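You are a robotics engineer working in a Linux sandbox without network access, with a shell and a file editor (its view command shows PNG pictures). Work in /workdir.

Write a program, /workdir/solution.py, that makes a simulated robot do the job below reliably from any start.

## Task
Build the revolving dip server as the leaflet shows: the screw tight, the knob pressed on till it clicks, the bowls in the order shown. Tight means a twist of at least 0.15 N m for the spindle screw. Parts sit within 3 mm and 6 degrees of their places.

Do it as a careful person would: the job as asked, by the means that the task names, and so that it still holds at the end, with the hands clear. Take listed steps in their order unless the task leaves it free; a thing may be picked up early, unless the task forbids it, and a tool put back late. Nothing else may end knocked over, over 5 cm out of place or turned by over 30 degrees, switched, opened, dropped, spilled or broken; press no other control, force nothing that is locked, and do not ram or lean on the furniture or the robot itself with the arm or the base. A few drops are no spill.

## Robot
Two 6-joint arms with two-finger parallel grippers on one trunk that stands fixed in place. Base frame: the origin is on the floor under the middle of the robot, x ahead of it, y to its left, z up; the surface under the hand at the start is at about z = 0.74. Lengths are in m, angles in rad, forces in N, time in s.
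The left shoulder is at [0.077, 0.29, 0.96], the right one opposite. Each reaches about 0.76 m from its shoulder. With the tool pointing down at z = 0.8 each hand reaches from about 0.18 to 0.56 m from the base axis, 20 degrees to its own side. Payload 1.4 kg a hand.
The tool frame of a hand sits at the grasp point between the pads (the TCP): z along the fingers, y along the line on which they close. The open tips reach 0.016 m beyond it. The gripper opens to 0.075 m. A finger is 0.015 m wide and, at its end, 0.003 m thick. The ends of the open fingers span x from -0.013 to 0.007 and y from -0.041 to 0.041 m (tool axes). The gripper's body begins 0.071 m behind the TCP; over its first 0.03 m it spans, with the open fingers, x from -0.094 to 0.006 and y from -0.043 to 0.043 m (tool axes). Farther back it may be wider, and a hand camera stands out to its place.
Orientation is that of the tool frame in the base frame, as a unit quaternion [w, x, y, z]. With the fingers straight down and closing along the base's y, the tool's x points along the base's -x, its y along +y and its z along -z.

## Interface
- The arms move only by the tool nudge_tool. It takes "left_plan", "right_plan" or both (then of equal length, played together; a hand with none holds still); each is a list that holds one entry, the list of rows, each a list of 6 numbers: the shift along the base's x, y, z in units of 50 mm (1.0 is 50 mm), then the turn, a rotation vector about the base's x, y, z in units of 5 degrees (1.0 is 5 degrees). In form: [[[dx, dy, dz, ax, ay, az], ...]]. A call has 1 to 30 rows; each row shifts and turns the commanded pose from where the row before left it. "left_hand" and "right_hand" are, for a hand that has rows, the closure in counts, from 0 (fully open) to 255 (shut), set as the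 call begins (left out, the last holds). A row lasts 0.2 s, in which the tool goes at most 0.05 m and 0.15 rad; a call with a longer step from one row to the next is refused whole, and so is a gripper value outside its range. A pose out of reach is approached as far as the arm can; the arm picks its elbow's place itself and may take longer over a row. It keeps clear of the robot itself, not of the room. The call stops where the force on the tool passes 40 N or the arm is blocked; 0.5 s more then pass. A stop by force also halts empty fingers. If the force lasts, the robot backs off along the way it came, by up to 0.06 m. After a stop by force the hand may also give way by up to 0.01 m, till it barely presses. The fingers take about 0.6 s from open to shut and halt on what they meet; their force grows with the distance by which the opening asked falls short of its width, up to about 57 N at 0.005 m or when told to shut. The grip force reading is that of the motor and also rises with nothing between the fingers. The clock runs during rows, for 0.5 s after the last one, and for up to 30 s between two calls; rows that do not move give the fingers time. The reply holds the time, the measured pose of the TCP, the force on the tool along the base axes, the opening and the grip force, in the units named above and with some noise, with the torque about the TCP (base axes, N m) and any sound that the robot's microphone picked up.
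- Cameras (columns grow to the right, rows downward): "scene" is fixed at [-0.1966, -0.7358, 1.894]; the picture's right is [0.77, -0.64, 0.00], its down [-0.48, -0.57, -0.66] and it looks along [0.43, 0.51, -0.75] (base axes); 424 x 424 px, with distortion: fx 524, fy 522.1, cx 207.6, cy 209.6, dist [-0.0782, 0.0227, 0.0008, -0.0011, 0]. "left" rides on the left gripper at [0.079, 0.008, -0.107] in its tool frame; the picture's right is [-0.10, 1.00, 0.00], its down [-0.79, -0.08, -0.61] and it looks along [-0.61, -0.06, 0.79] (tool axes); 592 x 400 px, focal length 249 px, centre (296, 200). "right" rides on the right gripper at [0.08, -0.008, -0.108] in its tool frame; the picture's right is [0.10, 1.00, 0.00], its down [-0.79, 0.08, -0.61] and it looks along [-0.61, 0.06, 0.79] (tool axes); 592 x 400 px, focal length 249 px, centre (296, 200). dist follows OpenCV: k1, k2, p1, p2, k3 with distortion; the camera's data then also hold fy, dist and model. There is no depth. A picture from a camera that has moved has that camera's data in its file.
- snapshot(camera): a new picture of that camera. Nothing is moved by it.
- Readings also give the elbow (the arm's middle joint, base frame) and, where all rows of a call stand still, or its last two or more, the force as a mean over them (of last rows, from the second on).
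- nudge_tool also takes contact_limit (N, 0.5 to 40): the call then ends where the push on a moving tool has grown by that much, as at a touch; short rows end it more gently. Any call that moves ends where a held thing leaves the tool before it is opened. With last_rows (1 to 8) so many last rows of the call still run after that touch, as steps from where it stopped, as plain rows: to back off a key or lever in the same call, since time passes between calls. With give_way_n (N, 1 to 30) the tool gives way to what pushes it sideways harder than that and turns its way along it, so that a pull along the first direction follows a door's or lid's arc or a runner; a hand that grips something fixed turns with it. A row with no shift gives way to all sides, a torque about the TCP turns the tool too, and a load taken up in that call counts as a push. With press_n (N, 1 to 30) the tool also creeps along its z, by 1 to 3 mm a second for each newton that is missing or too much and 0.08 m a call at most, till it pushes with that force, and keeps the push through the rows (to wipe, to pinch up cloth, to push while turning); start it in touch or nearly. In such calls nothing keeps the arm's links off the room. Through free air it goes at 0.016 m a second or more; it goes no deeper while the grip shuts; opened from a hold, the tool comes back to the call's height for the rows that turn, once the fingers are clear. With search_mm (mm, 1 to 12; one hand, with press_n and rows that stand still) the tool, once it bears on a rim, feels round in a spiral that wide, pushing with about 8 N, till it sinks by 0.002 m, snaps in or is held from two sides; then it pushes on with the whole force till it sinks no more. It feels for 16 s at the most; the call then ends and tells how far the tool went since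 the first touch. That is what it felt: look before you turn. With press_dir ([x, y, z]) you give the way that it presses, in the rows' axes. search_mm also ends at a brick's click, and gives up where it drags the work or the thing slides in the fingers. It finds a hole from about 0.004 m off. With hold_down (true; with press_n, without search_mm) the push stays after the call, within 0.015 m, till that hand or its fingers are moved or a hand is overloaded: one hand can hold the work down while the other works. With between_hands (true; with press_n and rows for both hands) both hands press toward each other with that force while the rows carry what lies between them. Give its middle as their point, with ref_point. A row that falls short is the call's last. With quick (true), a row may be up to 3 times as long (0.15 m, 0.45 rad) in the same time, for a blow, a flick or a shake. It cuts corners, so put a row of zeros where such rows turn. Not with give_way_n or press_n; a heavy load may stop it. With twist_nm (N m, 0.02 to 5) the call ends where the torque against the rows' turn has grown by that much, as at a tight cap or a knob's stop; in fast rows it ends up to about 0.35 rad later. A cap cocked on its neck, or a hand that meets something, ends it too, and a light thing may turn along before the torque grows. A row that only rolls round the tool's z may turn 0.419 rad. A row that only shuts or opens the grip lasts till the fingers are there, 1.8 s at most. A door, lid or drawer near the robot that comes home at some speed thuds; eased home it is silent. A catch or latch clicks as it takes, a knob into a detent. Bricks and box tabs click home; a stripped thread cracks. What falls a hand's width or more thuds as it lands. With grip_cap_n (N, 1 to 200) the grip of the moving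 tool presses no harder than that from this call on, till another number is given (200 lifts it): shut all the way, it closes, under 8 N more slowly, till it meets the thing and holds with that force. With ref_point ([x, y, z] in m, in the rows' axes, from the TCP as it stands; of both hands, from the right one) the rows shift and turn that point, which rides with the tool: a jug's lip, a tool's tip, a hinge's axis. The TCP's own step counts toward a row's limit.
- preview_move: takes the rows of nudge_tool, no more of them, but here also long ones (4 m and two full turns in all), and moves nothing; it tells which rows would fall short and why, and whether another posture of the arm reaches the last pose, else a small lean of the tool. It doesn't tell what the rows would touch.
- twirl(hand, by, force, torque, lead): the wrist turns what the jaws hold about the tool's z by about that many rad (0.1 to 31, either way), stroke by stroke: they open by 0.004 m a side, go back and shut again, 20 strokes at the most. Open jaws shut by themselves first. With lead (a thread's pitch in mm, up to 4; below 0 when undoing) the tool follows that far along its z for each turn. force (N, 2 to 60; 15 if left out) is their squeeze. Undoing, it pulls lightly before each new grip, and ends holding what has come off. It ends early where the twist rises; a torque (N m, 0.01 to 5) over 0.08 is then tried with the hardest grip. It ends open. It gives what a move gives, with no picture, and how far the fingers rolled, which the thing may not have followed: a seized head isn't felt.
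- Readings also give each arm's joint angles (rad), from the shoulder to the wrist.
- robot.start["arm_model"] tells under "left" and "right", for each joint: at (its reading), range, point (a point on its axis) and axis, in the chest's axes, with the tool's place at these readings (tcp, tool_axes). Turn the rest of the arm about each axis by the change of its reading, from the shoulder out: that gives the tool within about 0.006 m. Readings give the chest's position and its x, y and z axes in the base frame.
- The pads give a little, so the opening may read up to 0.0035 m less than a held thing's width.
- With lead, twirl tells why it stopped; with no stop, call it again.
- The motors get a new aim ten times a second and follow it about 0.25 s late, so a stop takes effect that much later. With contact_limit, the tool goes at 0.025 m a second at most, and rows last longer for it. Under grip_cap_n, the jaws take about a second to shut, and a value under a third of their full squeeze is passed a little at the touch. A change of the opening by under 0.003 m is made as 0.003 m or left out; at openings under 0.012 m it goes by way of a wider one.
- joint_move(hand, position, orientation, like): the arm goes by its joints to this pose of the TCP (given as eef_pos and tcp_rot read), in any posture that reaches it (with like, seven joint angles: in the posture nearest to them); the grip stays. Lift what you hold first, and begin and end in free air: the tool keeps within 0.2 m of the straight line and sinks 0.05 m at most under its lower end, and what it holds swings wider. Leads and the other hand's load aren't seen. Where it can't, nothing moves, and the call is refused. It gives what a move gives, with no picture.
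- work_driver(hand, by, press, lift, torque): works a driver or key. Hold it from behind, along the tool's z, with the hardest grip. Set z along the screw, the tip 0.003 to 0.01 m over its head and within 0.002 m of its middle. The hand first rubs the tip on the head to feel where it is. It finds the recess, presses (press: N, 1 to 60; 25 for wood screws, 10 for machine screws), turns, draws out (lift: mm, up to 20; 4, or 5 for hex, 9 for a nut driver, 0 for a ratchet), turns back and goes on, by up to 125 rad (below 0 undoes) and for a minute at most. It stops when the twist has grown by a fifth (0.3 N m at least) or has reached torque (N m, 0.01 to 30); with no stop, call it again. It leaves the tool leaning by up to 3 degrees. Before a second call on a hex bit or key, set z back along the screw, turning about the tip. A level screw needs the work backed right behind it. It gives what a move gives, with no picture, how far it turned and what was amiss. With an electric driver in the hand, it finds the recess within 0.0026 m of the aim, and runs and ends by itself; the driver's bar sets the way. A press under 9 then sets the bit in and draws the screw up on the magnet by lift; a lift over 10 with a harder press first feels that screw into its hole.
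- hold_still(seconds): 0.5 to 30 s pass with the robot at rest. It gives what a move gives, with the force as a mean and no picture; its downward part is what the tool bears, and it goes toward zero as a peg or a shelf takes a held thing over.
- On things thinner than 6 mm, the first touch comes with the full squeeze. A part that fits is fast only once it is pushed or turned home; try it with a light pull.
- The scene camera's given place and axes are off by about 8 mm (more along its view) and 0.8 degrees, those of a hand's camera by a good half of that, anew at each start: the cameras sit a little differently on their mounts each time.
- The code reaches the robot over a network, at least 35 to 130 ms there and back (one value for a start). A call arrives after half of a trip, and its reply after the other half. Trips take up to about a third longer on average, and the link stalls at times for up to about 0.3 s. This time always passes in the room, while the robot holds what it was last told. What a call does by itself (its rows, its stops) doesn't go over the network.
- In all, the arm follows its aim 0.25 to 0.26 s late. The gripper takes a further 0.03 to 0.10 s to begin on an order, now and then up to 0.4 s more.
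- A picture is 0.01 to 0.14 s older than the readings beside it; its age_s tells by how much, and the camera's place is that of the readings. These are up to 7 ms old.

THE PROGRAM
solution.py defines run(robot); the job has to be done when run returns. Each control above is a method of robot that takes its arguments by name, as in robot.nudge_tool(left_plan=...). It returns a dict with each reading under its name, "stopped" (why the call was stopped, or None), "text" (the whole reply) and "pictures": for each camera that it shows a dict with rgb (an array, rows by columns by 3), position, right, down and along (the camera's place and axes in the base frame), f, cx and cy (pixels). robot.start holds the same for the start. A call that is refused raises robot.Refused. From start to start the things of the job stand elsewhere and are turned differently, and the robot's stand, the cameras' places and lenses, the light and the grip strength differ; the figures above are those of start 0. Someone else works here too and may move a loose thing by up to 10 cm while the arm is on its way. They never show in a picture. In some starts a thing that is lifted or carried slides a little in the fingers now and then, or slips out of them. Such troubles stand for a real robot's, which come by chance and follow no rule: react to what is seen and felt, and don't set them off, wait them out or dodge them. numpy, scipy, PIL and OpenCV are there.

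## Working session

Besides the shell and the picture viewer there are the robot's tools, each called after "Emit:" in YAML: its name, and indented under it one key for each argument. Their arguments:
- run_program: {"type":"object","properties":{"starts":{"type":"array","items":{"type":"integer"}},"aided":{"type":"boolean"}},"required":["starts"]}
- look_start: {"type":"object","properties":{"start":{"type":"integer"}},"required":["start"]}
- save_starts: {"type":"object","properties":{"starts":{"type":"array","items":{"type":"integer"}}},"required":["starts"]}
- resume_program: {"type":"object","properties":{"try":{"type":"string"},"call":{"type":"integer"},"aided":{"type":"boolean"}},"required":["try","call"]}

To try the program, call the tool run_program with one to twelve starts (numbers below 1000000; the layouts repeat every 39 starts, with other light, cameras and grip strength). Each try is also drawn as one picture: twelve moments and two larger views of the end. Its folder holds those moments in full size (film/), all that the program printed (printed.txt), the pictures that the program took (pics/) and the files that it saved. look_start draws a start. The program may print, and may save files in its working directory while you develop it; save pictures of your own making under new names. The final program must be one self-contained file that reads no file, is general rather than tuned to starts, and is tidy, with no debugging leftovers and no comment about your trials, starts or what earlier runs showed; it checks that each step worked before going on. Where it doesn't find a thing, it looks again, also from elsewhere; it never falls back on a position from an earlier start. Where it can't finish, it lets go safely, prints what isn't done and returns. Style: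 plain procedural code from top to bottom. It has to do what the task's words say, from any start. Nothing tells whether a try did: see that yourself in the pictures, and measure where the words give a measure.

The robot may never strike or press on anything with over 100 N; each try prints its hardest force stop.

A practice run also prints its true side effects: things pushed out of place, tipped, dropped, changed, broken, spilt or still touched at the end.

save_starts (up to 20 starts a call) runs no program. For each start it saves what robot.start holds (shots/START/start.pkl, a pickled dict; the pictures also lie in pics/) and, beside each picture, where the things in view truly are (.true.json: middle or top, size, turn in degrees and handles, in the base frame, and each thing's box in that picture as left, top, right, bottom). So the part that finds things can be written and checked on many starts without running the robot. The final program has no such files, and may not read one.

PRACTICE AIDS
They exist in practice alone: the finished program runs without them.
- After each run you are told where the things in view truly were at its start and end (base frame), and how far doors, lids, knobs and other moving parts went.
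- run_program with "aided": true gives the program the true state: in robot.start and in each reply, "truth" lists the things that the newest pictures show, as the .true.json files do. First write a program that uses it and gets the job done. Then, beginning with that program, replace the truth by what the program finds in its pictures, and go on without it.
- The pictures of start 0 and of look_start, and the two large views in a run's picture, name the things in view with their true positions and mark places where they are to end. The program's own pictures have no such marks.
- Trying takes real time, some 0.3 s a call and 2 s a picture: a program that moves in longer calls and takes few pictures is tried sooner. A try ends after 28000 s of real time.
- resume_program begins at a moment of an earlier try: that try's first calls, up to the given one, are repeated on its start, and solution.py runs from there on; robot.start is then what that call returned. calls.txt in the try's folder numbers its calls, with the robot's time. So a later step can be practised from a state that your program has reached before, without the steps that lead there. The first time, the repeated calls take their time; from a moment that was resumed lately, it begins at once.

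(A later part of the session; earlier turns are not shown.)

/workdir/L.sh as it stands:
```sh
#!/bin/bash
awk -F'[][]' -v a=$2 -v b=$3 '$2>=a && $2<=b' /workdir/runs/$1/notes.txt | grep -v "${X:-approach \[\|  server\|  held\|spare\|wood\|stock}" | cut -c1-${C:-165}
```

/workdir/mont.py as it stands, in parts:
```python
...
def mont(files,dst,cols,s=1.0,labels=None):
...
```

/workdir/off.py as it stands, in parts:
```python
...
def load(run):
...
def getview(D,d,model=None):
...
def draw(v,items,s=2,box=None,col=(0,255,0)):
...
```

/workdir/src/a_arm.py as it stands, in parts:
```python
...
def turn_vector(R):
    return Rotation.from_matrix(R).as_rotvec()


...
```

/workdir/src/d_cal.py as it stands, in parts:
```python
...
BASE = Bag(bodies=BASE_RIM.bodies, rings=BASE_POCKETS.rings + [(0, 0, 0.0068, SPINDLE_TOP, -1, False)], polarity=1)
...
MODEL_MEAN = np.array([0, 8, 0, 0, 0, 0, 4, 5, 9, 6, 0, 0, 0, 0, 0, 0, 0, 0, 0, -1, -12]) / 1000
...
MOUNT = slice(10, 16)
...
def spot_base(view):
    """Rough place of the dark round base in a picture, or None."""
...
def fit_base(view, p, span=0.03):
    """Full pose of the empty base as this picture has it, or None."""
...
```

View /workdir/runs/025_start7/film.png

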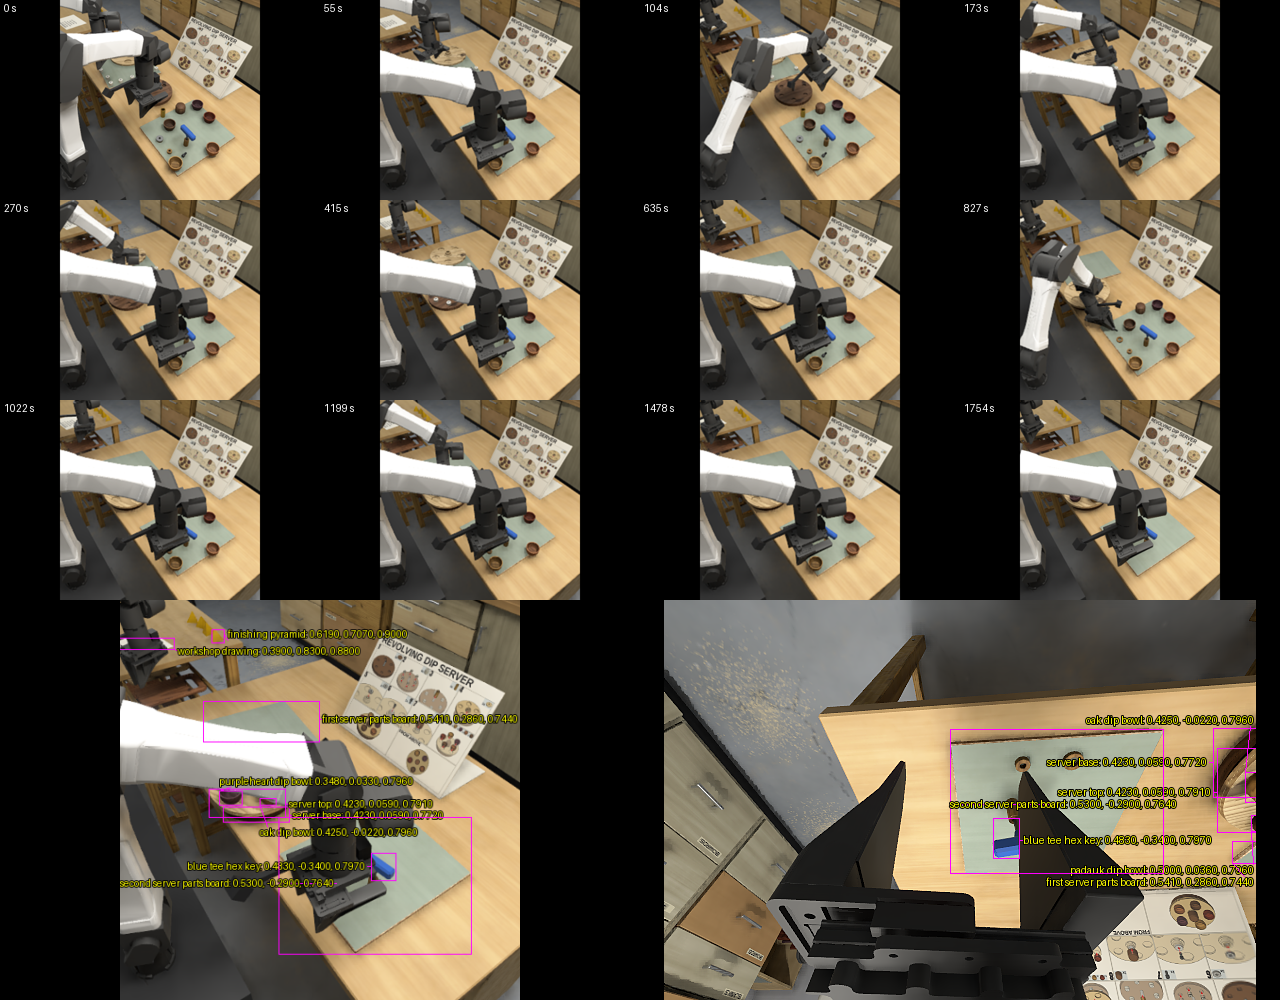

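```bash
cd /workdir && cat src/c_see.py && sed -n 1,94p src/d_cal.py
```

```text
# ---------------------------------------------------------------- pictures and outlines

FINGER = np.array([[-55.1, 2.6, -39.5], [-17.1, 0.1, 3.0], [-4.8, 0, 15.9], [5.8, 0, 15.7], [5.8, 2.6, 15.7],
                   [5.6, 7.5, -10.7], [5.5, 21.5, -43.5]]) / 1000
FINGER_ROOT = np.array([[6, 30, -62], [6, 0, -66], [-75, 0, -66]]) / 1000


def place_camera(view, model):
    """True pose of the camera in a view."""
    p, R = corrected(view.hand, view.q, *view.tool, model)
    return p + R @ (view.mount[0] + model[10:13]), R @ turn(model[13:16]) @ view.mount[1]


def look(hand):
    """Takes a picture with a hand's camera."""
    send(hand, still(1))
    picture = W.robot.snapshot(camera=hand)["pictures"][hand]
    p, R = read_pose(hand)
    axes = np.array([picture["right"], picture["down"], picture["along"]]).T
    view = Bag(hand=hand, q=read_angles(hand), tool=(p, R), width=opening(hand), rgb=picture["rgb"], f=picture["f"],
               mount=(R.T @ (picture["position"] - p), R.T @ axes),
               centre=np.array([picture["cx"] - 0.5, picture["cy"] - 0.5]))
    develop(view)
    return view


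def develop(view):
    """Adds to a view its true camera pose, smoothed pictures and the mask of the hand's own parts."""
    model = W.arm[view.hand].model
    view.eye = place_camera(view, model)
    view.grip = corrected(view.hand, view.q, *view.tool, model)
    view.image = cv2.GaussianBlur(view.rgb.astype(np.float32) / 255, (0, 0), 0.6)
    view.soft = cv2.GaussianBlur(np.sqrt(view.image), (0, 0), 1.0)
    view.hidden = np.zeros(view.rgb.shape[:2], np.uint8)
    view.hidden[275:] = 1
    for side in (-1, 1):
        points = (np.vstack([FINGER, FINGER_ROOT]) + [0, view.width / 2, 0]) * [1, side, 1]
        uv = project(view, view.grip[0] + points @ view.grip[1].T)
        for part in (uv[[0, 1, 2, 3, 4, 5, 8, 9]], uv[[0, 5, 6, 7, 8, 9]]):
            cv2.fillConvexPoly(view.hidden, cv2.convexHull(np.round(part).astype(np.int32)), 1)
    view.hidden = cv2.dilate(view.hidden, np.ones((7, 7), np.uint8))


def project(view, points, eye=None):
    p, R = view.eye if eye is None else eye
    d = (points - p) @ R
    return view.centre + view.f * d[..., :2] / np.maximum(d[..., 2:], 1e-3)


def on_plane(view, uv, z):
    """Where the rays of pixels meet a level plane."""
    xy = (np.asarray(uv, float) - view.centre) / view.f
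    ray = np.concatenate([xy, np.ones_like(xy[..., :1])], -1) @ view.eye[1].T
    return view.eye[0] + ray * (z - view.eye[0][2]) / np.minimum(ray[..., 2:], -1e-3)


def sample(image, uv, method=cv2.INTER_LINEAR):
    grid = np.clip(uv, -9, 999).astype(np.float32).reshape(-1, uv.shape[-2], 2)
    out = cv2.remap(image, grid, None, method, borderMode=cv2.BORDER_REPLICATE)
    return out.reshape(uv.shape[:-1] + image.shape[2:])


def visible(view, uv):
    height, width = view.hidden.shape
    inside = (uv[..., 0] > 2) & (uv[..., 0] < width - 3) & (uv[..., 1] > 2) & (uv[..., 1] < height - 3)
    return inside & (sample(view.hidden, uv, cv2.INTER_NEAREST) == 0)


def find_edges(image, uv, normal, polarity, reach):
    """Offset along each normal, in pixels, of the best edge nearby, and its strength."""
    s = np.arange(-reach - 1, reach + 1.01, 0.5)
    line = sample(image, uv[:, None] + s[:, None] * normal[:, None], cv2.INTER_CUBIC)
    step = (line[:, 2:] - line[:, :-2]) / np.sqrt(4 * abs(line.mean(1, keepdims=True)) + 0.01)
    strength = np.linalg.norm(step, axis=2) * (step.sum(2) * polarity[:, None] >= 0)
    s, row = s[1:-1], np.arange(len(uv))
    k = np.argmax((strength * np.exp(-0.5 * (s / reach) ** 2))[:, 1:-1], 1) + 1
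    a, b, c = strength[row, k - 1], strength[row, k], strength[row, k + 1]
    return s[k] + 0.5 * np.clip(0.5 * (a - c) / np.minimum(a - 2 * b + c, -1e-9), -1, 1), b


def silhouette(view, profile, pose):
    """Corners of the outline of a convex turned body, given as circles: radius, height and, if off the axis, x and y."""
    points = pose[0] + np.vstack([circle(r, z, 48, *centre) for r, z, *centre in profile]) @ pose[1].T
    return points[cv2.convexHull(project(view, points).astype(np.float32), returnPoints=False)[:, 0]]


def covered(uv, corners):
    """Which pixels lie inside a convex outline, or within a pixel of it."""
    along = np.roll(corners, -1, 0) - corners
    normal = np.c_[along[:, 1], -along[:, 0]] / np.maximum(np.linalg.norm(along, axis=1), 1e-9)[:, None]
    return (np.einsum("ijk,jk->ij", uv[:, None] - corners, normal) < 1).all(1)


def outline(view, shape, pose):
    """Points on the edges that a part shows at a pose, their normals in the picture, and their polarity.

    A shape has bodies (convex profiles, the foremost first) and rings (x, y, radius, z, polarity, behind):
    circles on faces that look along its axis, which the bodies hide if behind is set. It may be sunk by some depth.
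    """
    corners = [silhouette(view, profile, pose) for profile in shape.bodies]
    hulls = [project(view, c) for c in corners]
    points, tangents, signs = [np.zeros((0, 3))], [np.zeros((0, 3))], [np.zeros(0)]
    for i, (c, hull) in enumerate(zip(corners, hulls)):
        length = np.r_[0, np.cumsum(np.linalg.norm(np.roll(hull, -1, 0) - hull, axis=1))]
        s = np.linspace(0, length[-1], int(np.clip(length[-1] / 2.5, 16, 130)), endpoint=False)
        k = np.searchsorted(length, s, "right") - 1
        along = (np.roll(c, -1, 0) - c)[k]
        p = c[k] + along * ((s - length[k]) / (length[k + 1] - length[k]))[:, None]
        keep = np.ones(len(p), bool)
        for other in hulls[:i] + hulls[i + 1:]:
            keep &= ~covered(project(view, p), other)
        points.append(p[keep]), tangents.append(along[keep]), signs.append(np.full(keep.sum(), shape.polarity))
    for x, y, radius, z, polarity, behind in shape.rings:
        facing = 1 if z > 0 else -1
        if facing * ((view.eye[0] - pose[0]) @ pose[1][:, 2] - z) < 0.015:
            continue
        p = pose[0] + circle(radius, z, int(np.clip(radius * 2400, 14, 120)), x, y) @ pose[1].T
        keep = np.ones(len(p), bool)
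        for hull in hulls if behind else []:
            keep &= ~covered(project(view, p), hull)
        along = facing * (np.roll(p, 1, 0) - np.roll(p, -1, 0))
        points.append(p[keep]), tangents.append(along[keep]), signs.append(np.full(keep.sum(), polarity))
    points, tangents = np.vstack(points), np.vstack(tangents)
    uv = project(view, points)
    t = project(view, points + 0.01 * tangents) - uv
    normal = np.c_[t[:, 1], -t[:, 0]] / np.maximum(np.linalg.norm(t, axis=1), 1e-9)[:, None]
    keep = visible(view, uv) if len(uv) else np.zeros(0, bool)
    keep &= (points - pose[0]) @ pose[1][:, 2] > getattr(shape, "sunk", -1)
    return points[keep], normal[keep], np.concatenate(signs)[keep]


def edge_jacobian(view, points, normal, pivot):
    """Pixels along the normals for each m of shift and each rad of turn about the pivot."""
    d = (points - view.eye[0]) @ view.eye[1]
    pull = np.c_[normal, -(normal * d[:, :2]).sum(1) / d[:, 2]] * view.f / d[:, 2:] @ view.eye[1].T
    return np.c_[pull, np.cross(points - pivot, pull)]


def fit(view, shape, pose, doubt, reaches=(4, 3, 2, 2, 1.5)):
    """Moves a part's outline onto the picture's edges. Doubt: how far the given pose may be off, by axis."""
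    p, R = pose
    prior = 1 / np.asarray(doubt, float) ** 2
    for reach in reaches:
        points, normal, polarity = outline(view, shape, (p, R))
        if len(points) < 10:
            return Bag(p=pose[0], R=pose[1], score=0.0, count=0, spread=np.asarray(doubt, float))
        offset, strength = find_edges(view.image, project(view, points), normal, polarity, reach)
        J = edge_jacobian(view, points, normal, p)
        moved, step = np.r_[p - pose[0], turn_vector(R @ pose[1].T)], np.zeros(6)
        for scale in (reach, reach / 2, reach / 4, reach / 5):
            weight = np.clip(strength / 0.04, 0, 1) / (1 + ((offset - J @ step) / scale) ** 2) / (0.4 * reach) ** 2
            H = (J.T * weight) @ J + np.diag(prior)
            step = np.linalg.solve(H, (J.T * weight) @ offset - prior * moved)
        p, R = p + step[:3], turn(step[3:]) @ R
    agree = (abs(offset - J @ step) < 0.7) & (strength > 0.015)
    return Bag(p=p, R=R, score=float(agree.mean()), count=int(agree.sum()), spread=np.sqrt(np.diag(np.linalg.inv(H))))


def edge_match(view, shape, pose, shifts):
    """For each shift of a part, how well its outline lies on edges of the picture."""
    points, normal, polarity = outline(view, shape, pose)
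    if len(points) < 10:
        return np.zeros(len(shifts))
    uv = project(view, points + shifts[:, None])
    step = sample(view.soft, uv + normal) - sample(view.soft, uv - normal)
    strength = np.linalg.norm(step, axis=2) * (step.sum(2) * polarity >= 0)
    return (np.sqrt(np.minimum(strength, 0.15)) * visible(view, uv)).mean(1)


def lattice(span, pitch, heights=(0.0,)):
    s = np.arange(-span, span + pitch / 2, pitch)
    return np.stack(np.meshgrid(s, s, heights), -1).reshape(-1, 3)


def plan_view(view, xs, ys, z):
    """The picture laid out on a level grid, and where on it the camera sees."""
    grid = np.stack(np.broadcast_arrays(xs[:, None], ys[None, :], z), -1)
    uv = project(view, grid)
    steep = np.linalg.norm(grid - view.eye[0], axis=2) < 2.3 * (view.eye[0][2] - z)
    return sample(view.rgb, uv).astype(np.float32) + 4, visible(view, uv) & steep


# ---------------------------------------------------------------- calibration on the server base

BASE_FACE, SPINDLE_TOP = 0.021, 0.064
POCKETS = [0.070 * heading(k * np.pi / 3) for k in range(6)]
BASE_RIM = Bag(bodies=[[(0.1, 0.0), (0.1, BASE_FACE)]], rings=[], polarity=1)
BASE_POCKETS = Bag(bodies=[], rings=[(p[0], p[1], 0.0112, BASE_FACE, 1, False) for p in POCKETS], polarity=1)
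BASE = Bag(bodies=BASE_RIM.bodies, rings=BASE_POCKETS.rings + [(0, 0, 0.0068, SPINDLE_TOP, -1, False)], polarity=1)

# an arm's errors in mrad and mm: six joint offsets, four sags, the camera's mount (six), the stand's shift and lean
MODEL_MEAN = np.array([0, 8, 0, 0, 0, 0, 4, 5, 9, 6, 0, 0, 0, 0, 0, 0, 0, 0, 0, -1, -12]) / 1000
MODEL_DOUBT = np.array([15, 20, 20, 60, 25, 35, 7, 7, 9, 6, 4, 3, 4.5, 5, 5, 5, 15, 4, 5, 5, 8]) / 1000
MOUNT = slice(10, 16)


def calibrate_mount(hand, view):
    """Finds how the camera sits on the hand from the outline of the open fingers."""
    points, tangents = [], []
    for side in (-1, 1):
        corners = (FINGER + [0, view.width / 2, 0]) * [1, side, 1]
        for a, b, count in zip(corners, corners[1:], (16, 6, 5, 2, 14, 14)):
            points += [a + (b - a) * (i + 0.5) / count for i in range(count)]
            tangents += [side * 1e-4 * unit(b - a)] * count
    points, tangents = np.array(points), np.array(tangents)

    def seen(x):
        eye = view.mount[0] + x[:3], turn(x[3:]) @ view.mount[1]
        uv = project(view, points, eye)
        t = project(view, points + tangents, eye) - uv
        return uv, np.c_[t[:, 1], -t[:, 0]] / np.linalg.norm(t, axis=1)[:, None]

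    shifts = lattice(0.012, 0.001, np.arange(-0.012, 0.0121, 0.002))
    uv, normal = project(view, points - shifts[:, None], view.mount), seen(np.zeros(6))[1]
    light = cv2.GaussianBlur(np.log(view.soft.sum(2) + 0.1), (0, 0), 1.1)
    contrast = np.clip(sample(light, uv + normal) - sample(light, uv - normal), -0.25, 0.25)
    x = np.r_[shifts[contrast.sum(1).argmax()], 0, 0, 0]
    for reach in (4, 3, 2, 2):
        uv, normal = seen(x)
        offset, strength = find_edges(view.image, uv, normal, np.ones(len(uv)), reach)
        goal, weight = uv + offset[:, None] * normal, np.clip(strength / 0.1, 0, 1) / 0.4
        result = least_squares(lambda x: np.r_[((seen(x)[0] - goal) * normal).sum(1) * weight, x / MODEL_DOUBT[MOUNT]],
                               x, loss="soft_l1", x_scale=1e-3)
        x = result.x
    if np.mean((abs(offset) < 0.7) & (strength > 0.04)) < 0.7:
        return False
    arm = W.arm[hand]
    arm.mount, arm.mount_weight = x, np.linalg.cholesky(result.jac.T @ result.jac).T
    arm.model[MOUNT] = x
    develop(view)
    return True


def spot_base(view):
    """Rough place of the dark round base in a picture, or None."""
    xs, ys = np.arange(0.1, 0.85, 0.004), np.arange(-0.4, 0.5, 0.004)
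    rgb, seen = plan_view(view, xs, ys, TABLE + BASE_FACE)
    if seen.sum() < 500:
        return None
    light = rgb.sum(2)
    brown = (light < 0.68 * np.percentile(light[seen], 80)) & (rgb[..., 0] > 1.1 * rgb[..., 1]) & seen
    core, collar = disc(22), disc(33, 28)
    share = average(seen, core)
    match = average(brown, core) / (share + 0.1) - average(brown, collar) / (average(seen, collar) + 0.1)
    i, j = np.unravel_index(np.argmax(match), match.shape)
    return np.array([xs[i], ys[j], TABLE]) if match[i, j] > 0.55 else None


def fit_base(view, p, span=0.03):
    """Full pose of the empty base as this picture has it, or None."""
    shifts = lattice(span, 0.002, span * np.array([-0.7, -0.35, 0, 0.35, 0.7]))
    p = p + shifts[edge_match(view, BASE_RIM, (p, np.eye(3)), shifts).argmax()]
    rim = fit(view, BASE_RIM, (p, np.eye(3)), [0.02] * 3 + [span, span, 1e-3], (8, 6, 4, 3))
    shifts, yaws = lattice(0.006, 0.0015), np.arange(0, 60, 2) * DEG
    match = np.array([edge_match(view, BASE_POCKETS, (rim.p, rim.R @ rz(a)), shifts) for a in yaws])
    i, j = np.unravel_index(match.argmax(), match.shape)
    found = fit(view, BASE, (rim.p + shifts[j] / 2, rim.R @ rz(yaws[i])), [0.02] * 3 + [0.1] * 3, (6, 4, 3, 2, 2, 1.5))
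    return found if found.score > 0.6 and found.count > 130 else None


def update_models():
    """Fits both arms' errors and the base's place to all sightings of the base and of landmarks."""
    def misfit(x):
        models, out = {"left": x[:21], "right": x[21:42]}, []
        for view, p, R in W.sightings:
            eye = place_camera(view, models[view.hand])
            yaw = np.arctan2(*(eye[1] @ R)[1::-1, 0])
            out += [(eye[0] + eye[1] @ p - [x[42], x[43], TABLE]) / 0.001,
                    turn_vector(eye[1] @ R @ rz(wrap(yaw - x[44], np.pi / 3) - yaw)) / 0.004]
        views = {id(view): view for mark in W.landmarks for view, _, _ in mark}
        eyes = {key: place_camera(view, models[view.hand]) for key, view in views.items()}
        for mark in W.landmarks:
            rays = [(eyes[id(view)][0], eyes[id(view)][1] @ ray, z) for view, ray, z in mark]
            hits = np.array([p + d * (z - p[2]) / d[2] for p, d, z in rays])[:, :2]
```

```bash
cd /workdir && ./L.sh 025_start7 478 720 | grep -v "approach\|server\|spare\|wood\|stock" | cut -c1-190 | head -120
```

```text
[480]    sits 0.88 57 1.00 [-0.6 -0.5  0.7] [ 0.032 -0.019  0.001]
[480]    released washer err [-1.3 -3.3 -0.7] tilt 0 0 z [0.805, 0.814]
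[480] ===== 11 screw t=667 mem 916 cpu 94
[480] move screw right 26.3 [ 0.455 -0.376  0.752] [ 15.  35. -60.  35.   0.] [ 0.426 -0.219  0.752]
[485]    refind 0.28 11 [ 1.6  2.4 -0.3] [ 79. 178.]
[485]    refind screw NONE
[485] SEARCH screw
[543] ===== 12 listed t=754 mem 1119 cpu 109
[543] move screw right 46.9 [ 0.455 -0.378  0.752] [ 15.  25. -60.  25.   0.] [ 0.423 -0.221  0.752]
[549]    refind 0.64 21 [1.6 1.2 0. ] [  79. -165.]
[549]    refind screw err [-1.9 -5.   0.5] tilt 79 79 z [0.744, 0.765]
[555]    shut right [ 431.3 -383.8  766.4] F [-0.4, -0.1, 1.2] w 0.0119 gf 21.7000
[555]    grasp [-0.3  0.4 -1.1]
[559]    lifted screw err [-1.8 -4.5  1.5] tilt 79 78 z [0.765, 0.786]
[565] move screw right 11.4 [ 0.422 -0.222  0.752] [120. -25.  45.  55.   0.] None
[571]    refind 0.98 42 [-0.2  0.9  0.4] [ 79. 120.]
[571]    refind screw err [-1.3 -4.   0.7] tilt 79 79 z [0.744, 0.765]
[576]    shut right [ 408.9 -197.6  766.8] F [0.9, -0.1, 1.7] w 0.0122 gf 21.0000
[576]    grasp [-0.1  0.3 -0.6]
[579]    lifted screw err [-0.7 -3.8  2.6] tilt 80 78 z [0.758, 0.779]
[587]    hover screw err [-4.7 -7.5  0.1] tilt 10 2 z [0.82, 0.848] believed [ 0.9 -0.  19. ] true [ 5.   4.5 18.9]
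[589]    lowered right [423.2  56.  840.3] F [0.3, -0.2, 1.6] w 0.0116 gf 21.2000
[591]    lowered screw err [-3.8 -7.6 -0.8] tilt 12 2 z [0.808, 0.837] believed [7.9 7.1 7.4] true [10.2 10.8  8.2]
[596]    hover screw err [-5.  -7.9 -0. ] tilt 11 2 z [0.816, 0.845] believed [-0.7 -0.4 15.7] true [ 3.3  3.9 15.7]
[597]    lowered right [416.2  50.9 843.4] F [0.3, -1.5, 1.9] w 0.0116 gf 22.2000
[599]    lowered screw err [-5.2 -8.8 -0.1] tilt 12 3 z [0.813, 0.842] believed [ 2.5  2.9 12.9] true [ 6.4  8.1 12.9]
[604]    hover screw err [-4.6 -8.2  0.4] tilt 9 2 z [0.819, 0.847] believed [ 1.1  0.8 18.2] true [ 5.   5.5 17.8]
[606]    lowered right [422.3  56.6 840.9] F [-0.5, -1.4, 3.5] w 0.0116 gf 22.4000
[608]    lowered screw err [-4.3 -8.4 -0.6] tilt 12 2 z [0.812, 0.841] believed [ 8.2  9.2 10.8] true [11.2 13.9 11.4]
[613]    hover screw err [-4.8 -7.9  0.6] tilt 11 3 z [0.816, 0.845] believed [-2.2 -1.4 15.3] true [ 1.4  3.  14.8]
[615]    lowered right [419.4  54.4 841.3] F [0.5, -0.9, 4.1] w 0.0116 gf 21.6000
[617]    lowered screw err [-5.4 -8.2 -1. ] tilt 14 6 z [0.812, 0.841] believed [ 5.9  7.  11.3] true [ 9.9 11.3 12.3]
[622]    hover screw err [-4.7 -8.   0.5] tilt 9 3 z [0.817, 0.845] believed [-0.9  1.5 16.2] true [ 3.   6.4 15.8]
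[624]    lowered right [420.8  57.4 840.5] F [-0.4, -0.7, 2.2] w 0.0116 gf 22.1000
[626]    lowered screw err [-4.6 -8.1  0.2] tilt 13 2 z [0.806, 0.835] believed [5.5 8.9 5.2] true [ 9.2 12.6  5. ]
[633]    hover screw err [-4.1 -7.9  0.7] tilt 12 3 z [0.817, 0.846] believed [ 1.  -2.  16.3] true [ 4.   2.3 15.7]
[635]    lowered right [421.6  52.6 841. ] F [0.1, -1.2, 2.5] w 0.0116 gf 21.7000
[637]    lowered screw err [-4.3 -8.  -1.1] tilt 15 3 z [0.812, 0.841] believed [ 8.2  5.6 11.2] true [11.3  9.7 12.3]
[642]    hover screw err [-4.3 -8.9  1. ] tilt 13 3 z [0.816, 0.845] believed [ 1.4 -0.5 15.8] true [ 4.9  5.2 14.8]
[647]    hover screw err [-4.5 -8.3  0.7] tilt 15 3 z [0.817, 0.846] believed [ 2.2  1.5 16.5] true [ 6.   6.4 15.7]
[650]    hover screw err [-4.7 -9.  -0.4] tilt 17 3 z [0.817, 0.846] believed [ 2.4  2.3 16.2] true [ 6.4  8.1 16.7]
[652]    lowered right [419.4  53.7 833.1] F [1.0, -0.9, 0.3] w 0.0116 gf 22.0000
[654]    lowered screw err [-5.4 -9.2 -0.1] tilt 20 4 z [0.804, 0.834] believed [6.5 6.8 3.9] true [10.6 12.4  4. ]
[660]    hover screw err [-4.5 -8.8  0.6] tilt 16 3 z [0.817, 0.847] believed [-1.7 -0.9 17.5] true [ 1.7  4.2 16.9]
[664]    hover screw err [-5.  -9.5  0.6] tilt 19 3 z [0.815, 0.845] believed [-2.5 -2.7 15.2] true [ 1.5  3.2 14.7]
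[667]    hover screw err [-4.7 -8.9  1.1] tilt 16 3 z [0.818, 0.847] believed [-1.5 -0.8 17.6] true [ 1.8  4.3 16.5]
[672]    hover screw err [-6.1 -9.7  0.2] tilt 18 4 z [0.817, 0.847] believed [-2.1 -1.9 17. ] true [ 2.6  4.1 16.8]
[674]    lowered right [417.2  52.6 839.7] F [0.8, 0.5, 3.3] w 0.0116 gf 22.0000
[676]    lowered screw err [ -6.5 -10.1  -1.3] tilt 21 6 z [0.811, 0.842] believed [ 3.7  4.9 11.2] true [ 9.  11.5 12.5]
[678] NOT IN screw
[684] move screw left 11.4 [ 0.423 -0.221  0.752] [-60.  45.  60. -35.   0.] None
[691]    refind 0.69 18 [-7.1  4.2  0.3] [ 79. 106.]
[691]    refind screw err [-6.5  0.9  1. ] tilt 80 79 z [0.743, 0.766]
[691] move screw right 11.8 [ 0.413 -0.218  0.753] [106. -20.  15.  60.   0.] None
[698]    refind 0.98 43 [ 4.5 -5.  -0.2] [ 79. 122.]
[698]    refind screw err [-2.  -4.1  0.8] tilt 80 79 z [0.743, 0.766]
[698] move screw left 16.4 [ 0.421 -0.222  0.752] [-58.  45.  60. -35.   0.] None
[705]    refind 0.67 15 [-2.   1.9  0. ] [ 79. 117.]
[705]    refind screw NONE
[705] SEARCH screw
```

```bash
cd /workdir && ./L.sh 025_start7 580 600 | grep "server\|held" | cut -c1-170; cat vw.py | head -30; S=2 python3 vw.py 025_start7 587 596 >/dev/null; python3 - <<'EOF'
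import re,glob
for f in sorted(glob.glob('/workdir/runs/02[2-5]*/notes.txt')):
    L=open(f).read().split('\n'); out=[]
    for i,l in enumerate(L):
        if 'move screw' in l and l.endswith('None'):
            a=re.findall(r'\[([^\]]*)\]',l)[2].split(); h=[]; n=0
            for m in L[i+1:]:
                if ' move ' in m or '=====' in m: break
                if 'hover screw' in m: h.append(m)
                if 'lowered screw' in m: n+=1
            if h: out.append('%s yaw %s put %s tries %d %s'%(l.split()[3],a[2],a[3],n,re.sub(r'.*(tilt \S+ \S+).*(believed.*)',r'\1 \2',h[0])))
    print(f.split('/')[3],' || '.join(out))
EOF
```

```text
from off import *
D=load(sys.argv[1]); ims=[]; s=float(os.environ.get('S',3)); B=[int(x) for x in os.environ.get('B','216,70,376,220').split(',')]
for n in sys.argv[2:]:
    v=getview(D,int(n),D['by'][max(k for k in D['by'] if k<=int(n))]['model']); items=[]
    if W.arm[v.hand].held: fit_held(v); p=in_hand(v.hand,v.grip); items.append((KINDS[p.kind].shape,(p.p,p.R)))
    if not os.environ.get('NOS'):
        f=fit_server(v)
        if f: items.append((server_shape(),(f.p,f.R)))
    ims.append(draw(v,[] if os.environ.get('RAW') else items,s,B))
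mont(ims,'v/a.png',int(os.environ.get('C',4)),1.0,sys.argv[2:]); flush()
022_start13 
022_start17 right yaw 45. put 20. tries 1 tilt 1 2 believed [-0.8  0.3 16.7] true [ 1.2  2.8 15.3]
022_start21 right yaw 45. put 60. tries 1 tilt 2 2 believed [-0.3 -1.3 16.3] true [ 1.2 -1.2 17.1]
022_start3 left yaw -120. put -35. tries 1 tilt 2 0 believed [-0.4  0.2 17.5] true [ 0.3  0.1 19.8]
022_start30 right yaw 30. put 65. tries 1 tilt 1 4 believed [-0.4 -0.7 16.1] true [-1.8 -0.8 16.3]
023_start27 right yaw 150. put -30. tries 1 tilt 8 0 believed [-0.4  0.1 16.9] true [-1.  -0.2 11.5]
023_start32 right yaw 45. put 50. tries 1 tilt 1 1 believed [-0.2 -0.5 18.2] true [ 1.1 -0.6 17.5]
024_start13 right yaw 45. put 60. tries 1 tilt 1 2 believed [ 0.8  0.2 17.1] true [ 0.3 -0.7 16.6]
024_start24 right yaw 45. put 50. tries 1 tilt 2 1 believed [-0.2 -0.1 17. ] true [ 1.1 -0.3 18.2]
024_start30 right yaw 45. put 65. tries 1 tilt 2 3 believed [-0.4 -0.1 15.8] true [ 0.   0.4 15.7]
024_start35 right yaw -60. put -35. tries 1 tilt 0 0 believed [-1.1 -0.4 14.2] true [-1.4  0.7 12.5]
025_start1 right yaw 45. put 50. tries 1 tilt 1 1 believed [-0.5 -0.7 17.1] true [ 0.7 -1.  17.1]
025_start11 left yaw -30. put 50. tries 1 tilt 1 0 believed [-0.5 -0.7 17.1] true [-0.1 -1.  17.2]
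025_start26 right yaw 150. put -35. tries 1 tilt 1 0 believed [-1.3 -0.4 15.6] true [-1.1 -1.3 15. ]
025_start36 right yaw 45. put 60. tries 1 tilt 1 1 believed [ 0.2  0.5 17.4] true [-0.9 -0.1 18. ]
025_start7 right yaw 45. put 55. tries 8 tilt 10 2 believed [ 0.9 -0.  19. ] true [ 5.   4.5 18.9] || right yaw 15. put 50. tries 1 tilt 3 2 believed [ 0.4 -1.5 15.1] true [ 1.2 -1.3 15.4]
```

View /workdir/v/a.png

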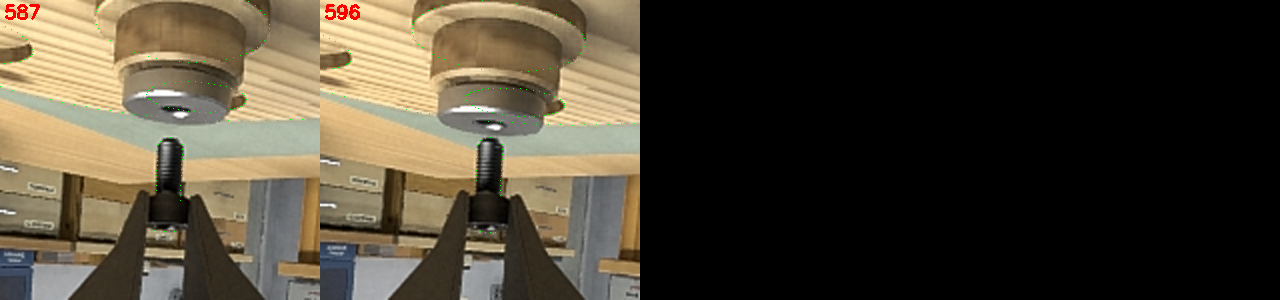

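```bash
cd /workdir && cat rf.py; RAW=1 NOS=1 S=3 B=226,70,366,210 python3 vw.py 025_start7 485 549 691 705 >/dev/null; ./L.sh 025_start7 476 486 | grep -v spare | cut -c1-150; grep -h "stock" runs/025_start7/notes.txt | grep -o "'screw', ([^)]*)"
```

```text
# replay of close-up refinds: python3 rf.py 'RUN*' [kinds]
from off import *
import re,off
rng=np.random.default_rng(0); rows=[]
def vec(s): return np.array([float(x) for x in s.split()])
for r in sorted(os.path.basename(r) for r in glob.glob('runs/'+sys.argv[1]) if os.path.exists(r+'/log.pkl')):
    D=load(r); N=open(D['run']+'/notes.txt').read().split('\n'); mv=None
    for i,l in enumerate(N):
        m=re.match(r'\[(\d+)\] move (\w+) \w+ \S+ \[([^\]]*)\]',l)
        if m: mv=(m[2],vec(m[3]))
        m=re.match(r'\[(\d+)\]    refind (\S+) (\d+) \[([^\]]*)\] \[([^\]]*)\]',l)
        if not m or 'refind '+(mv[0] if mv else '?') not in N[i+1] or (sys.argv[2:] and mv[0] not in sys.argv[2:]): continue
        n=int(m[1]); v=getview(D,n,D['by'][n]['model']); kind,p=mv; lean=vec(m[5])*DEG
        c=[q for q in W.loose if q.kind==kind and apart(q.p,p)<.003]
        part=c[0] if c else Bag(kind=kind,p=p,R=rz(lean[1])@ry(lean[0]) if lean[0]>.7 else np.eye(3))
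        T=[t for t in v.truth if kind in t['name'].split()[-1]]; t=min(T,key=lambda t:apart(t['centre'],middle_of(part))) if T else None
        real=t is not None and apart(t['centre'],middle_of(part))<.03
        f=refind(v,part); s=NOTES[-1].split(); NOTES.clear()
        rows.append((kind,real,lies(part),r[1:3]+'_'+r[9:],n,float(s[2]),int(s[3]),float(m[2]),f is not None,np.degrees(angles_of(v.grip[1])[1]),
                     f and (lies(f)!=lies(part) or lies(f) and abs(wrap(lean_of(f.R)[1]-lean_of(part.R)[1]))>.3), f and (middle_of(f)-middle_of(part))*1e3))
for kind in KINDS:
    for ly in (0,1):
        R=[x for x in rows if x[0]==kind and x[1] and x[2]==ly]
        if R: print(kind,'lying'*ly,len(R),'merit',np.percentile([x[5] for x in R],[0,20,50]).round(2),'was',np.percentile([x[7] for x in R],[0,20,50]).round(2),'count',min(x[6] for x in R),'z sd %.1f'%np.std([x[11][2] for x in R if x[8]]),
                    [(x[3],x[4],x[5],x[6],'tilt%.0f'%x[9],'odd'*bool(x[10])) for x in R if not x[8] or x[10] or x[5]<.62])
print('false',[(x[0],x[3],x[4],x[5],x[6],x[8]) for x in rows if not x[1]])
[480]    sits 0.88 57 1.00 [-0.6 -0.5  0.7] [ 0.032 -0.019  0.001]
[480]    released washer err [-1.3 -3.3 -0.7] tilt 0 0 z [0.805, 0.814]
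[480] ===== 11 screw t=667 mem 916 cpu 94
[480] move screw right 26.3 [ 0.455 -0.376  0.752] [ 15.  35. -60.  35.   0.] [ 0.426 -0.219  0.752]
[485]    refind 0.28 11 [ 1.6  2.4 -0.3] [ 79. 178.]
[485]    refind screw NONE
[485] SEARCH screw
'screw', ([ 0.455, -0.376,  0.752])
'screw', ([ 0.455, -0.376,  0.752])
'screw', ([ 0.455, -0.378,  0.752])
'screw', ([ 0.42 , -0.225,  0.752])
```

View /workdir/v/a.png

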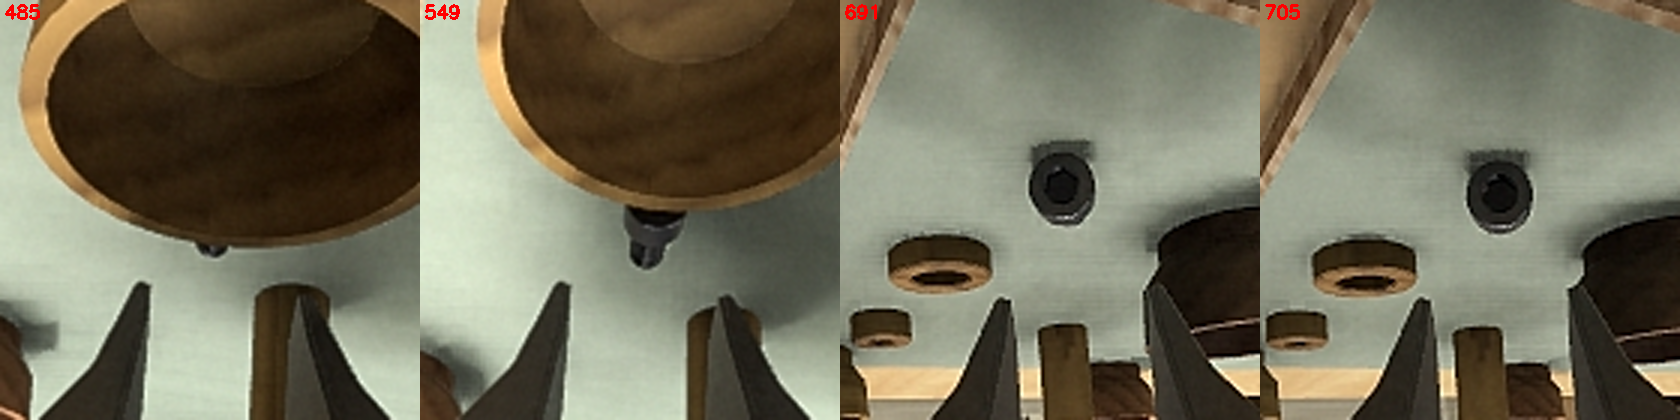

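```bash
cd /workdir && grep -h "stroke" runs/025_start36/notes.txt | tail -6 | cut -c1-150; grep -h "same base" runs/02[45]*/notes.txt | tr '\n' ' '; echo; ./L.sh 025_start1 798 820 | grep -v approach | cut -c1-170; echo; ./L.sh 025_start11 758 775 | grep -v approach | cut -c1-170; echo; ./L.sh 025_start7 1010 1030 | grep -v approach | cut -c1-170
```

```text
[614] stroke 174 5.33 [0.11, 0.02, 0.02] 0.0115 50.3000 [(87.0, [0.797, 0.823]), (15.0, [0.74, 0.804])]
[627] stroke 173 5.82 [0.04, -0.02, 0.16] 0.0120 49.8000 [(5.0, [0.796, 0.822]), (15.0, [0.74, 0.804])]
[640] stroke 44 5.94 [-0.01, 0.02, 0.02] 0.0118 49.7000 [(4.0, [0.796, 0.822]), (15.0, [0.74, 0.804])]
[651] stroke 106 6.23 [0.03, 0.02, -0.02] 0.0118 50.2000 [(2.0, [0.796, 0.822]), (15.0, [0.74, 0.804])]
[662] stroke 109 6.53 [0.06, 0.01, 0.0] 0.0118 49.9000 [(0.0, [0.796, 0.822]), (15.0, [0.74, 0.804])]
[675] stroke 159 6.97 [0.1, -0.01, 0.1] 0.0107 50.6000 [(-4.0, [0.796, 0.822]), (15.0, [0.74, 0.804])]
[108] same base [-0.4  0.3 -0.4] [104] same base [-1.   1.8  1.4] [104] same base [-0.7 -0.6  0.4] [104] same base [-1.8  1.5  1.9] [104] same base [-1.   0.3  0.1] [104] same base [-0.9 -0.2  0.5] [104] same base [17.9 -4.7 14.3] [196] same base [22.8 -6.5 19.3] [288] same base [ 2.8 -0.1  3.1] [104] same base [-1.1 -0.2 -0.1] [104] same base [-0.7  1.   1.4] 
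[802]    hover bowl err [ 5.9 -1.2  0.5] tilt 1 0 z [0.791, 0.823] believed [ 2.   0.8 13.7] true [ 4.   2.4 13.2]
[805]    hover bowl err [ 6.1 -1.7 -0. ] tilt 1 1 z [0.791, 0.822] believed [-0.2 -0.5 13.3] true [ 1.8  1.5 13.3]
[807]    lowered right [296.5  36.5 810.7] F [-0.3, -0.8, 1.8] w 0.0513 gf 15.1000
[809]    lowered bowl err [ 6.6 -0.5 -1.5] tilt 0 0 z [0.781, 0.811] believed [-0.6 -0.2  1.8] true [1.4 0.9 3.3]
[814]    sits 0.94 137 0.88 [0.  0.2 0.9] [-0.014  0.001 -0.001]
[814]    released bowl err [ 7.2  0.1 -2.4] tilt 0 0 z [0.781, 0.811]
[814] ===== 16 bowl t=1288 mem 603 cpu 85
[814] move bowl right 2.1 [ 0.533 -0.322  0.748] [-0. 20. 75. 20.  0.] None
[819]    refind 0.96 154 [-0.6 -0.3  0.6] [0. 8.]
[819]    refind bowl err [ 7.3 -1.5 -0.9] tilt 0 0 z [0.749, 0.779]

[758]    hover bowl err [ 5.7 -1.7  0.4] tilt 2 1 z [0.789, 0.82] believed [1.1 3.1 9.6] true [1.3 4.7 9.2]
[761]    hover bowl err [ 5.4 -1.7  0.7] tilt 1 1 z [0.791, 0.823] believed [-0.5 -0.4 13.1] true [ 0.6  1.7 12.4]
[763]    lowered right [279.6  65.7 814.2] F [1.0, 1.8, 3.4] w 0.0519 gf 18.1000
[765]    lowered bowl err [ 7.1 -0.2 -0.3] tilt 1 1 z [0.781, 0.811] believed [ 0.3  0.2 -0.5] true [-0.4  0.9 -0.2]
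[770]    sits 0.91 141 0.86 [ 0.1 -0.5  1.1] [-0.008  0.004 -0.003]
[770]    released bowl err [ 6.8 -0.7  0.4] tilt 0 1 z [0.781, 0.811]
[770] ===== 16 bowl t=1152 mem 626 cpu 93
[770] move bowl right 3.3 [ 0.595 -0.247  0.749] [-0. 25. 45. 25.  0.] None
[775]    refind 0.93 147 [0.8 3.3 0.8] [ 0. 35.]
[775]    refind bowl err [9.  0.5 1. ] tilt 0 0 z [0.749, 0.779]

[1015]    hover knob unseen believed [ 1.1 -0.2 31.6]
[1018]    lowered right [419.2  51.8 828.4] F [0.1, 0.0, 4.0] w 0.0459 gf 59.0000
[1020]    lowered knob unseen believed [-0.8 -1.2  2.7]
[1021] ! None ['heard: snap']
[1021]    press 8 right [417.5  50.7 825. ] F [-3.0, -3.7, 9.5] w 0.0456 gf 59.0000
[1027]    sits 0.90 94 0.49 [-0.1 -0.1  0.2] [ 0.001 -0.002 -0.003]
[1027]    released knob unseen
[1027] ===== 16 bowl t=1537 mem 1119 cpu 138
[1027] move bowl right 7.2 [ 0.652 -0.301  0.749] [-15.  35.  15.  35.   0.] None
```

```bash
cd /workdir && python3 - <<'EOF'
from off import *
D=load('025_start26'); ims=[]
V=[d for d in D['views'] if 'find_base' in d['tag']]
print([(d['n'],d['hand']) for d in V])
for d in V:
    m=MODEL_MEAN.copy(); m[MOUNT]=D['mounts'][d['hand']][0]
    v=getview(D,d,m); t=spot_base(v); f=t is not None and fit_base(v,t)
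    print(d['n'],t,f and (f.p,round(f.score,2),f.count,turn_vector(f.R),(f.spread*1e3).round(1)))
    ims.append(draw(v,[(BASE,(f.p,f.R))] if f else [],1,(0,0,592,280)))
mont(ims,'v/a.png',2,1.0,[str(d['n']) for d in V])
EOF
```

```text
[(15, 'left'), (107, 'left'), (199, 'left')]
15 [0.552 0.12  0.74 ] (array([0.571 , 0.1164, 0.7397]), 0.84, 215, array([-0.0943,  0.0104,  0.8854]), array([0.2, 0.1, 0.3, 2.4, 2.4, 1.7]))
107 [0.552 0.12  0.74 ] (array([0.5713, 0.1172, 0.74  ]), 0.83, 207, array([-0.0937,  0.0081,  0.8862]), array([0.2, 0.1, 0.3, 2.5, 2.5, 1.7]))
199 [0.548 0.128 0.74 ] (array([0.5652, 0.1202, 0.734 ]), 0.82, 212, array([-0.0791,  0.0193,  0.8861]), array([0.2, 0.1, 0.3, 2.4, 2.4, 1.7]))
```

View /workdir/v/a.png

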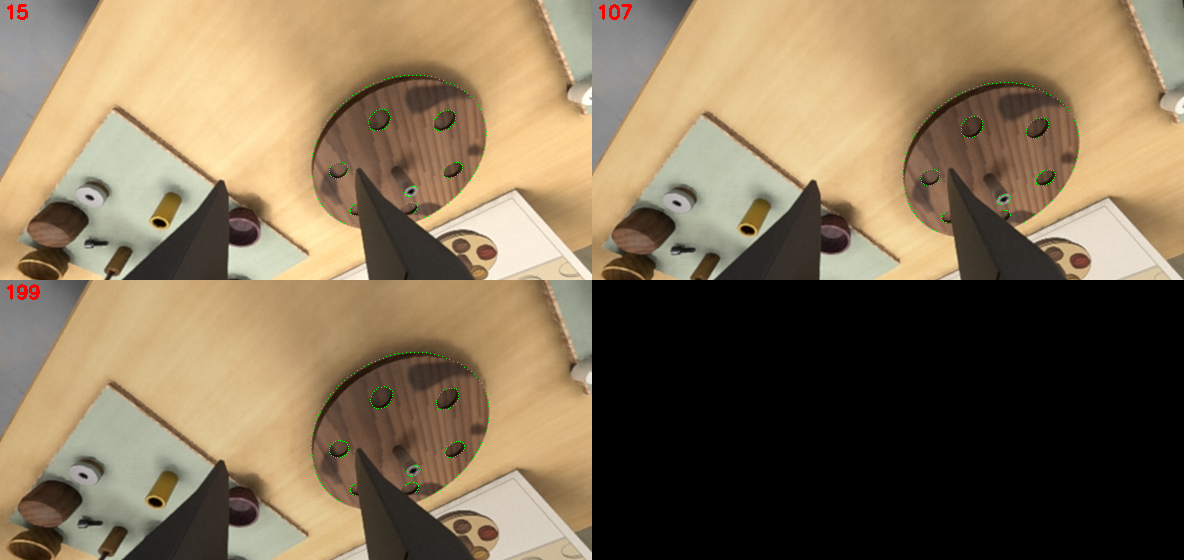

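```bash
cd /workdir && python3 - <<'EOF'
from off import *
D=load('025_start26'); ims=[]; labs=[]
V=[d for d in D['views'] if d['n']<290 and ('find_base' in d['tag'] or 'calibrate_arm' in d['tag'] or 'calibrate_and' in d['tag'])]
for d in V:
    if d['hand']!='left': continue
    v=getview(D,d); f=fit_base(v,np.array([.563,.128,.74]),.02)
    m=getview(D,d,d['model']); g=fit_base(m,d['base'],.016) if d['base'] is not None else None
    print(d['n'],d['tag'][9:20],v.q.round(2),f and (f.p*1e3).round(1),f and (round(f.score,2),f.count),f and (f.R[:2,2]*1e3).round(0),'| run:',g and ((g.p*1e3).round(1),round(g.score,2),g.count))
    if d['n']<105: ims.append(draw(m,[(BASE,(g.p,g.R))] if g else [],.7,(0,0,592,280))); labs.append(str(d['n']))
mont(ims,'v/a.png',3,1.0,labs)
EOF
```

```text
15 find_base [-0.55  0.76  1.05  1.24 -0.01 -0.  ] [563.1 139.6 740. ] (0.84, 215) [-5.  2.] | run: None
18 calibrate_a [-0.3   1.    0.72  1.2  -0.06  0.  ] [565.8 140.7 740.8] (0.9, 263) [-2.  1.] | run: (array([562.8, 143.8, 742.1]), 0.9, 263)
21 calibrate_a [-0.37  0.99  0.7   1.23  0.24  1.13] [564.8 139.5 740.6] (0.96, 238) [-2. -0.] | run: (array([564. , 144.3, 740.4]), 0.96, 238)
24 calibrate_a [-0.22  1.    0.7   1.22 -0.37 -1.05] [564.7 140.6 740.7] (0.94, 230) [ 2. -0.] | run: (array([562.8, 145.2, 740.4]), 0.94, 230)
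27 calibrate_a [-0.3   0.5   1.64  0.44 -0.07  0.04] [563.1 138.8 740.2] (0.89, 237) [-1.  2.] | run: (array([561. , 143.3, 740.7]), 0.89, 236)
30 calibrate_a [-0.27  0.88  0.91  0.98 -0.24 -0.48] [563.1 141.  739.9] (0.97, 213) [3. 1.] | run: (array([561.6, 145.4, 739.6]), 0.97, 213)
104 calibrate_a [-0.3   1.06  0.58  1.27 -0.06  0.04] [580.6 134.2 753.9] (0.91, 256) [-44.  13.] | run: (array([582.5, 134.2, 753.4]), 0.91, 257)
107 find_base [-0.55  0.78  1.05  1.25 -0.01  0.  ] [563.7 139.4 740.5] (0.83, 206) [-7.  1.] | run: (array([571.3, 117.2, 740. ]), 0.83, 207)
110 calibrate_a [-0.3   0.97  0.75  1.18 -0.06  0.  ] [565.2 140.8 740.2] (0.94, 266) [-1.  1.] | run: (array([561.8, 143.2, 741.2]), 0.93, 265)
113 calibrate_a [-0.38  1.    0.71  1.22  0.25  1.13] [564.6 139.4 741. ] (0.94, 240) [-2.  0.] | run: (array([563.2, 143.9, 741. ]), 0.94, 239)
116 calibrate_a [-0.22  1.    0.69  1.23 -0.37 -1.06] [564.8 140.4 740.9] (0.94, 232) [1. 0.] | run: (array([562.5, 144.5, 740.8]), 0.94, 232)
119 calibrate_a [-0.29  0.5   1.64  0.44 -0.07  0.04] [563.2 138.9 740.3] (0.88, 233) [-2.  2.] | run: (array([560.7, 143.2, 740.6]), 0.88, 233)
122 calibrate_a [-0.27  0.87  0.94  0.96 -0.24 -0.48] [563.1 140.9 739.9] (0.96, 212) [3. 1.] | run: (array([561.4, 145. , 739.5]), 0.96, 212)
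196 calibrate_a [-0.29  1.07  0.56  1.28 -0.07  0.04] [585.7 132.4 759. ] (0.88, 239) [-61.  19.] | run: (array([587.5, 132.4, 758.6]), 0.89, 242)
199 find_base [-0.55  0.8   1.03  1.25 -0.01  0.01] [557.8 143.2 735.1] (0.83, 214) [ 9. -8.] | run: (array([565.2, 120.2, 734. ]), 0.84, 215)
202 calibrate_a [-0.29  1.    0.72  1.2  -0.06  0.  ] [565.4 140.1 740.5] (0.9, 259) [-2.  2.] | run: (array([567.7, 141.4, 746.9]), 0.9, 259)
205 calibrate_a [-0.37  1.    0.69  1.23  0.25  1.15] [565.  139.3 740.6] (0.94, 231) [-1. -2.] | run: (array([566.8, 145. , 742.2]), 0.94, 232)
208 calibrate_a [-0.22  1.02  0.65  1.25 -0.37 -1.04] [565.4 140.1 740.9] (0.93, 229) [2. 0.] | run: (array([568. , 145.4, 740.8]), 0.93, 229)
211 calibrate_a [-0.29  0.51  1.64  0.43 -0.07  0.05] [563.2 138.5 740.2] (0.87, 236) [-2.  3.] | run: (array([565.6, 143.5, 743.9]), 0.86, 235)
214 calibrate_a [-0.26  0.88  0.93  0.97 -0.24 -0.47] [562.9 140.9 739.9] (0.96, 219) [3. 0.] | run: (array([563.1, 146.7, 739.8]), 0.96, 219)
288 calibrate_a [-0.3   0.82  1.02  0.97 -0.07  0.05] [562.5 139.8 739.4] (0.94, 255) [-1.  0.] | run: (array([566.4, 140.2, 739.7]), 0.94, 255)
```

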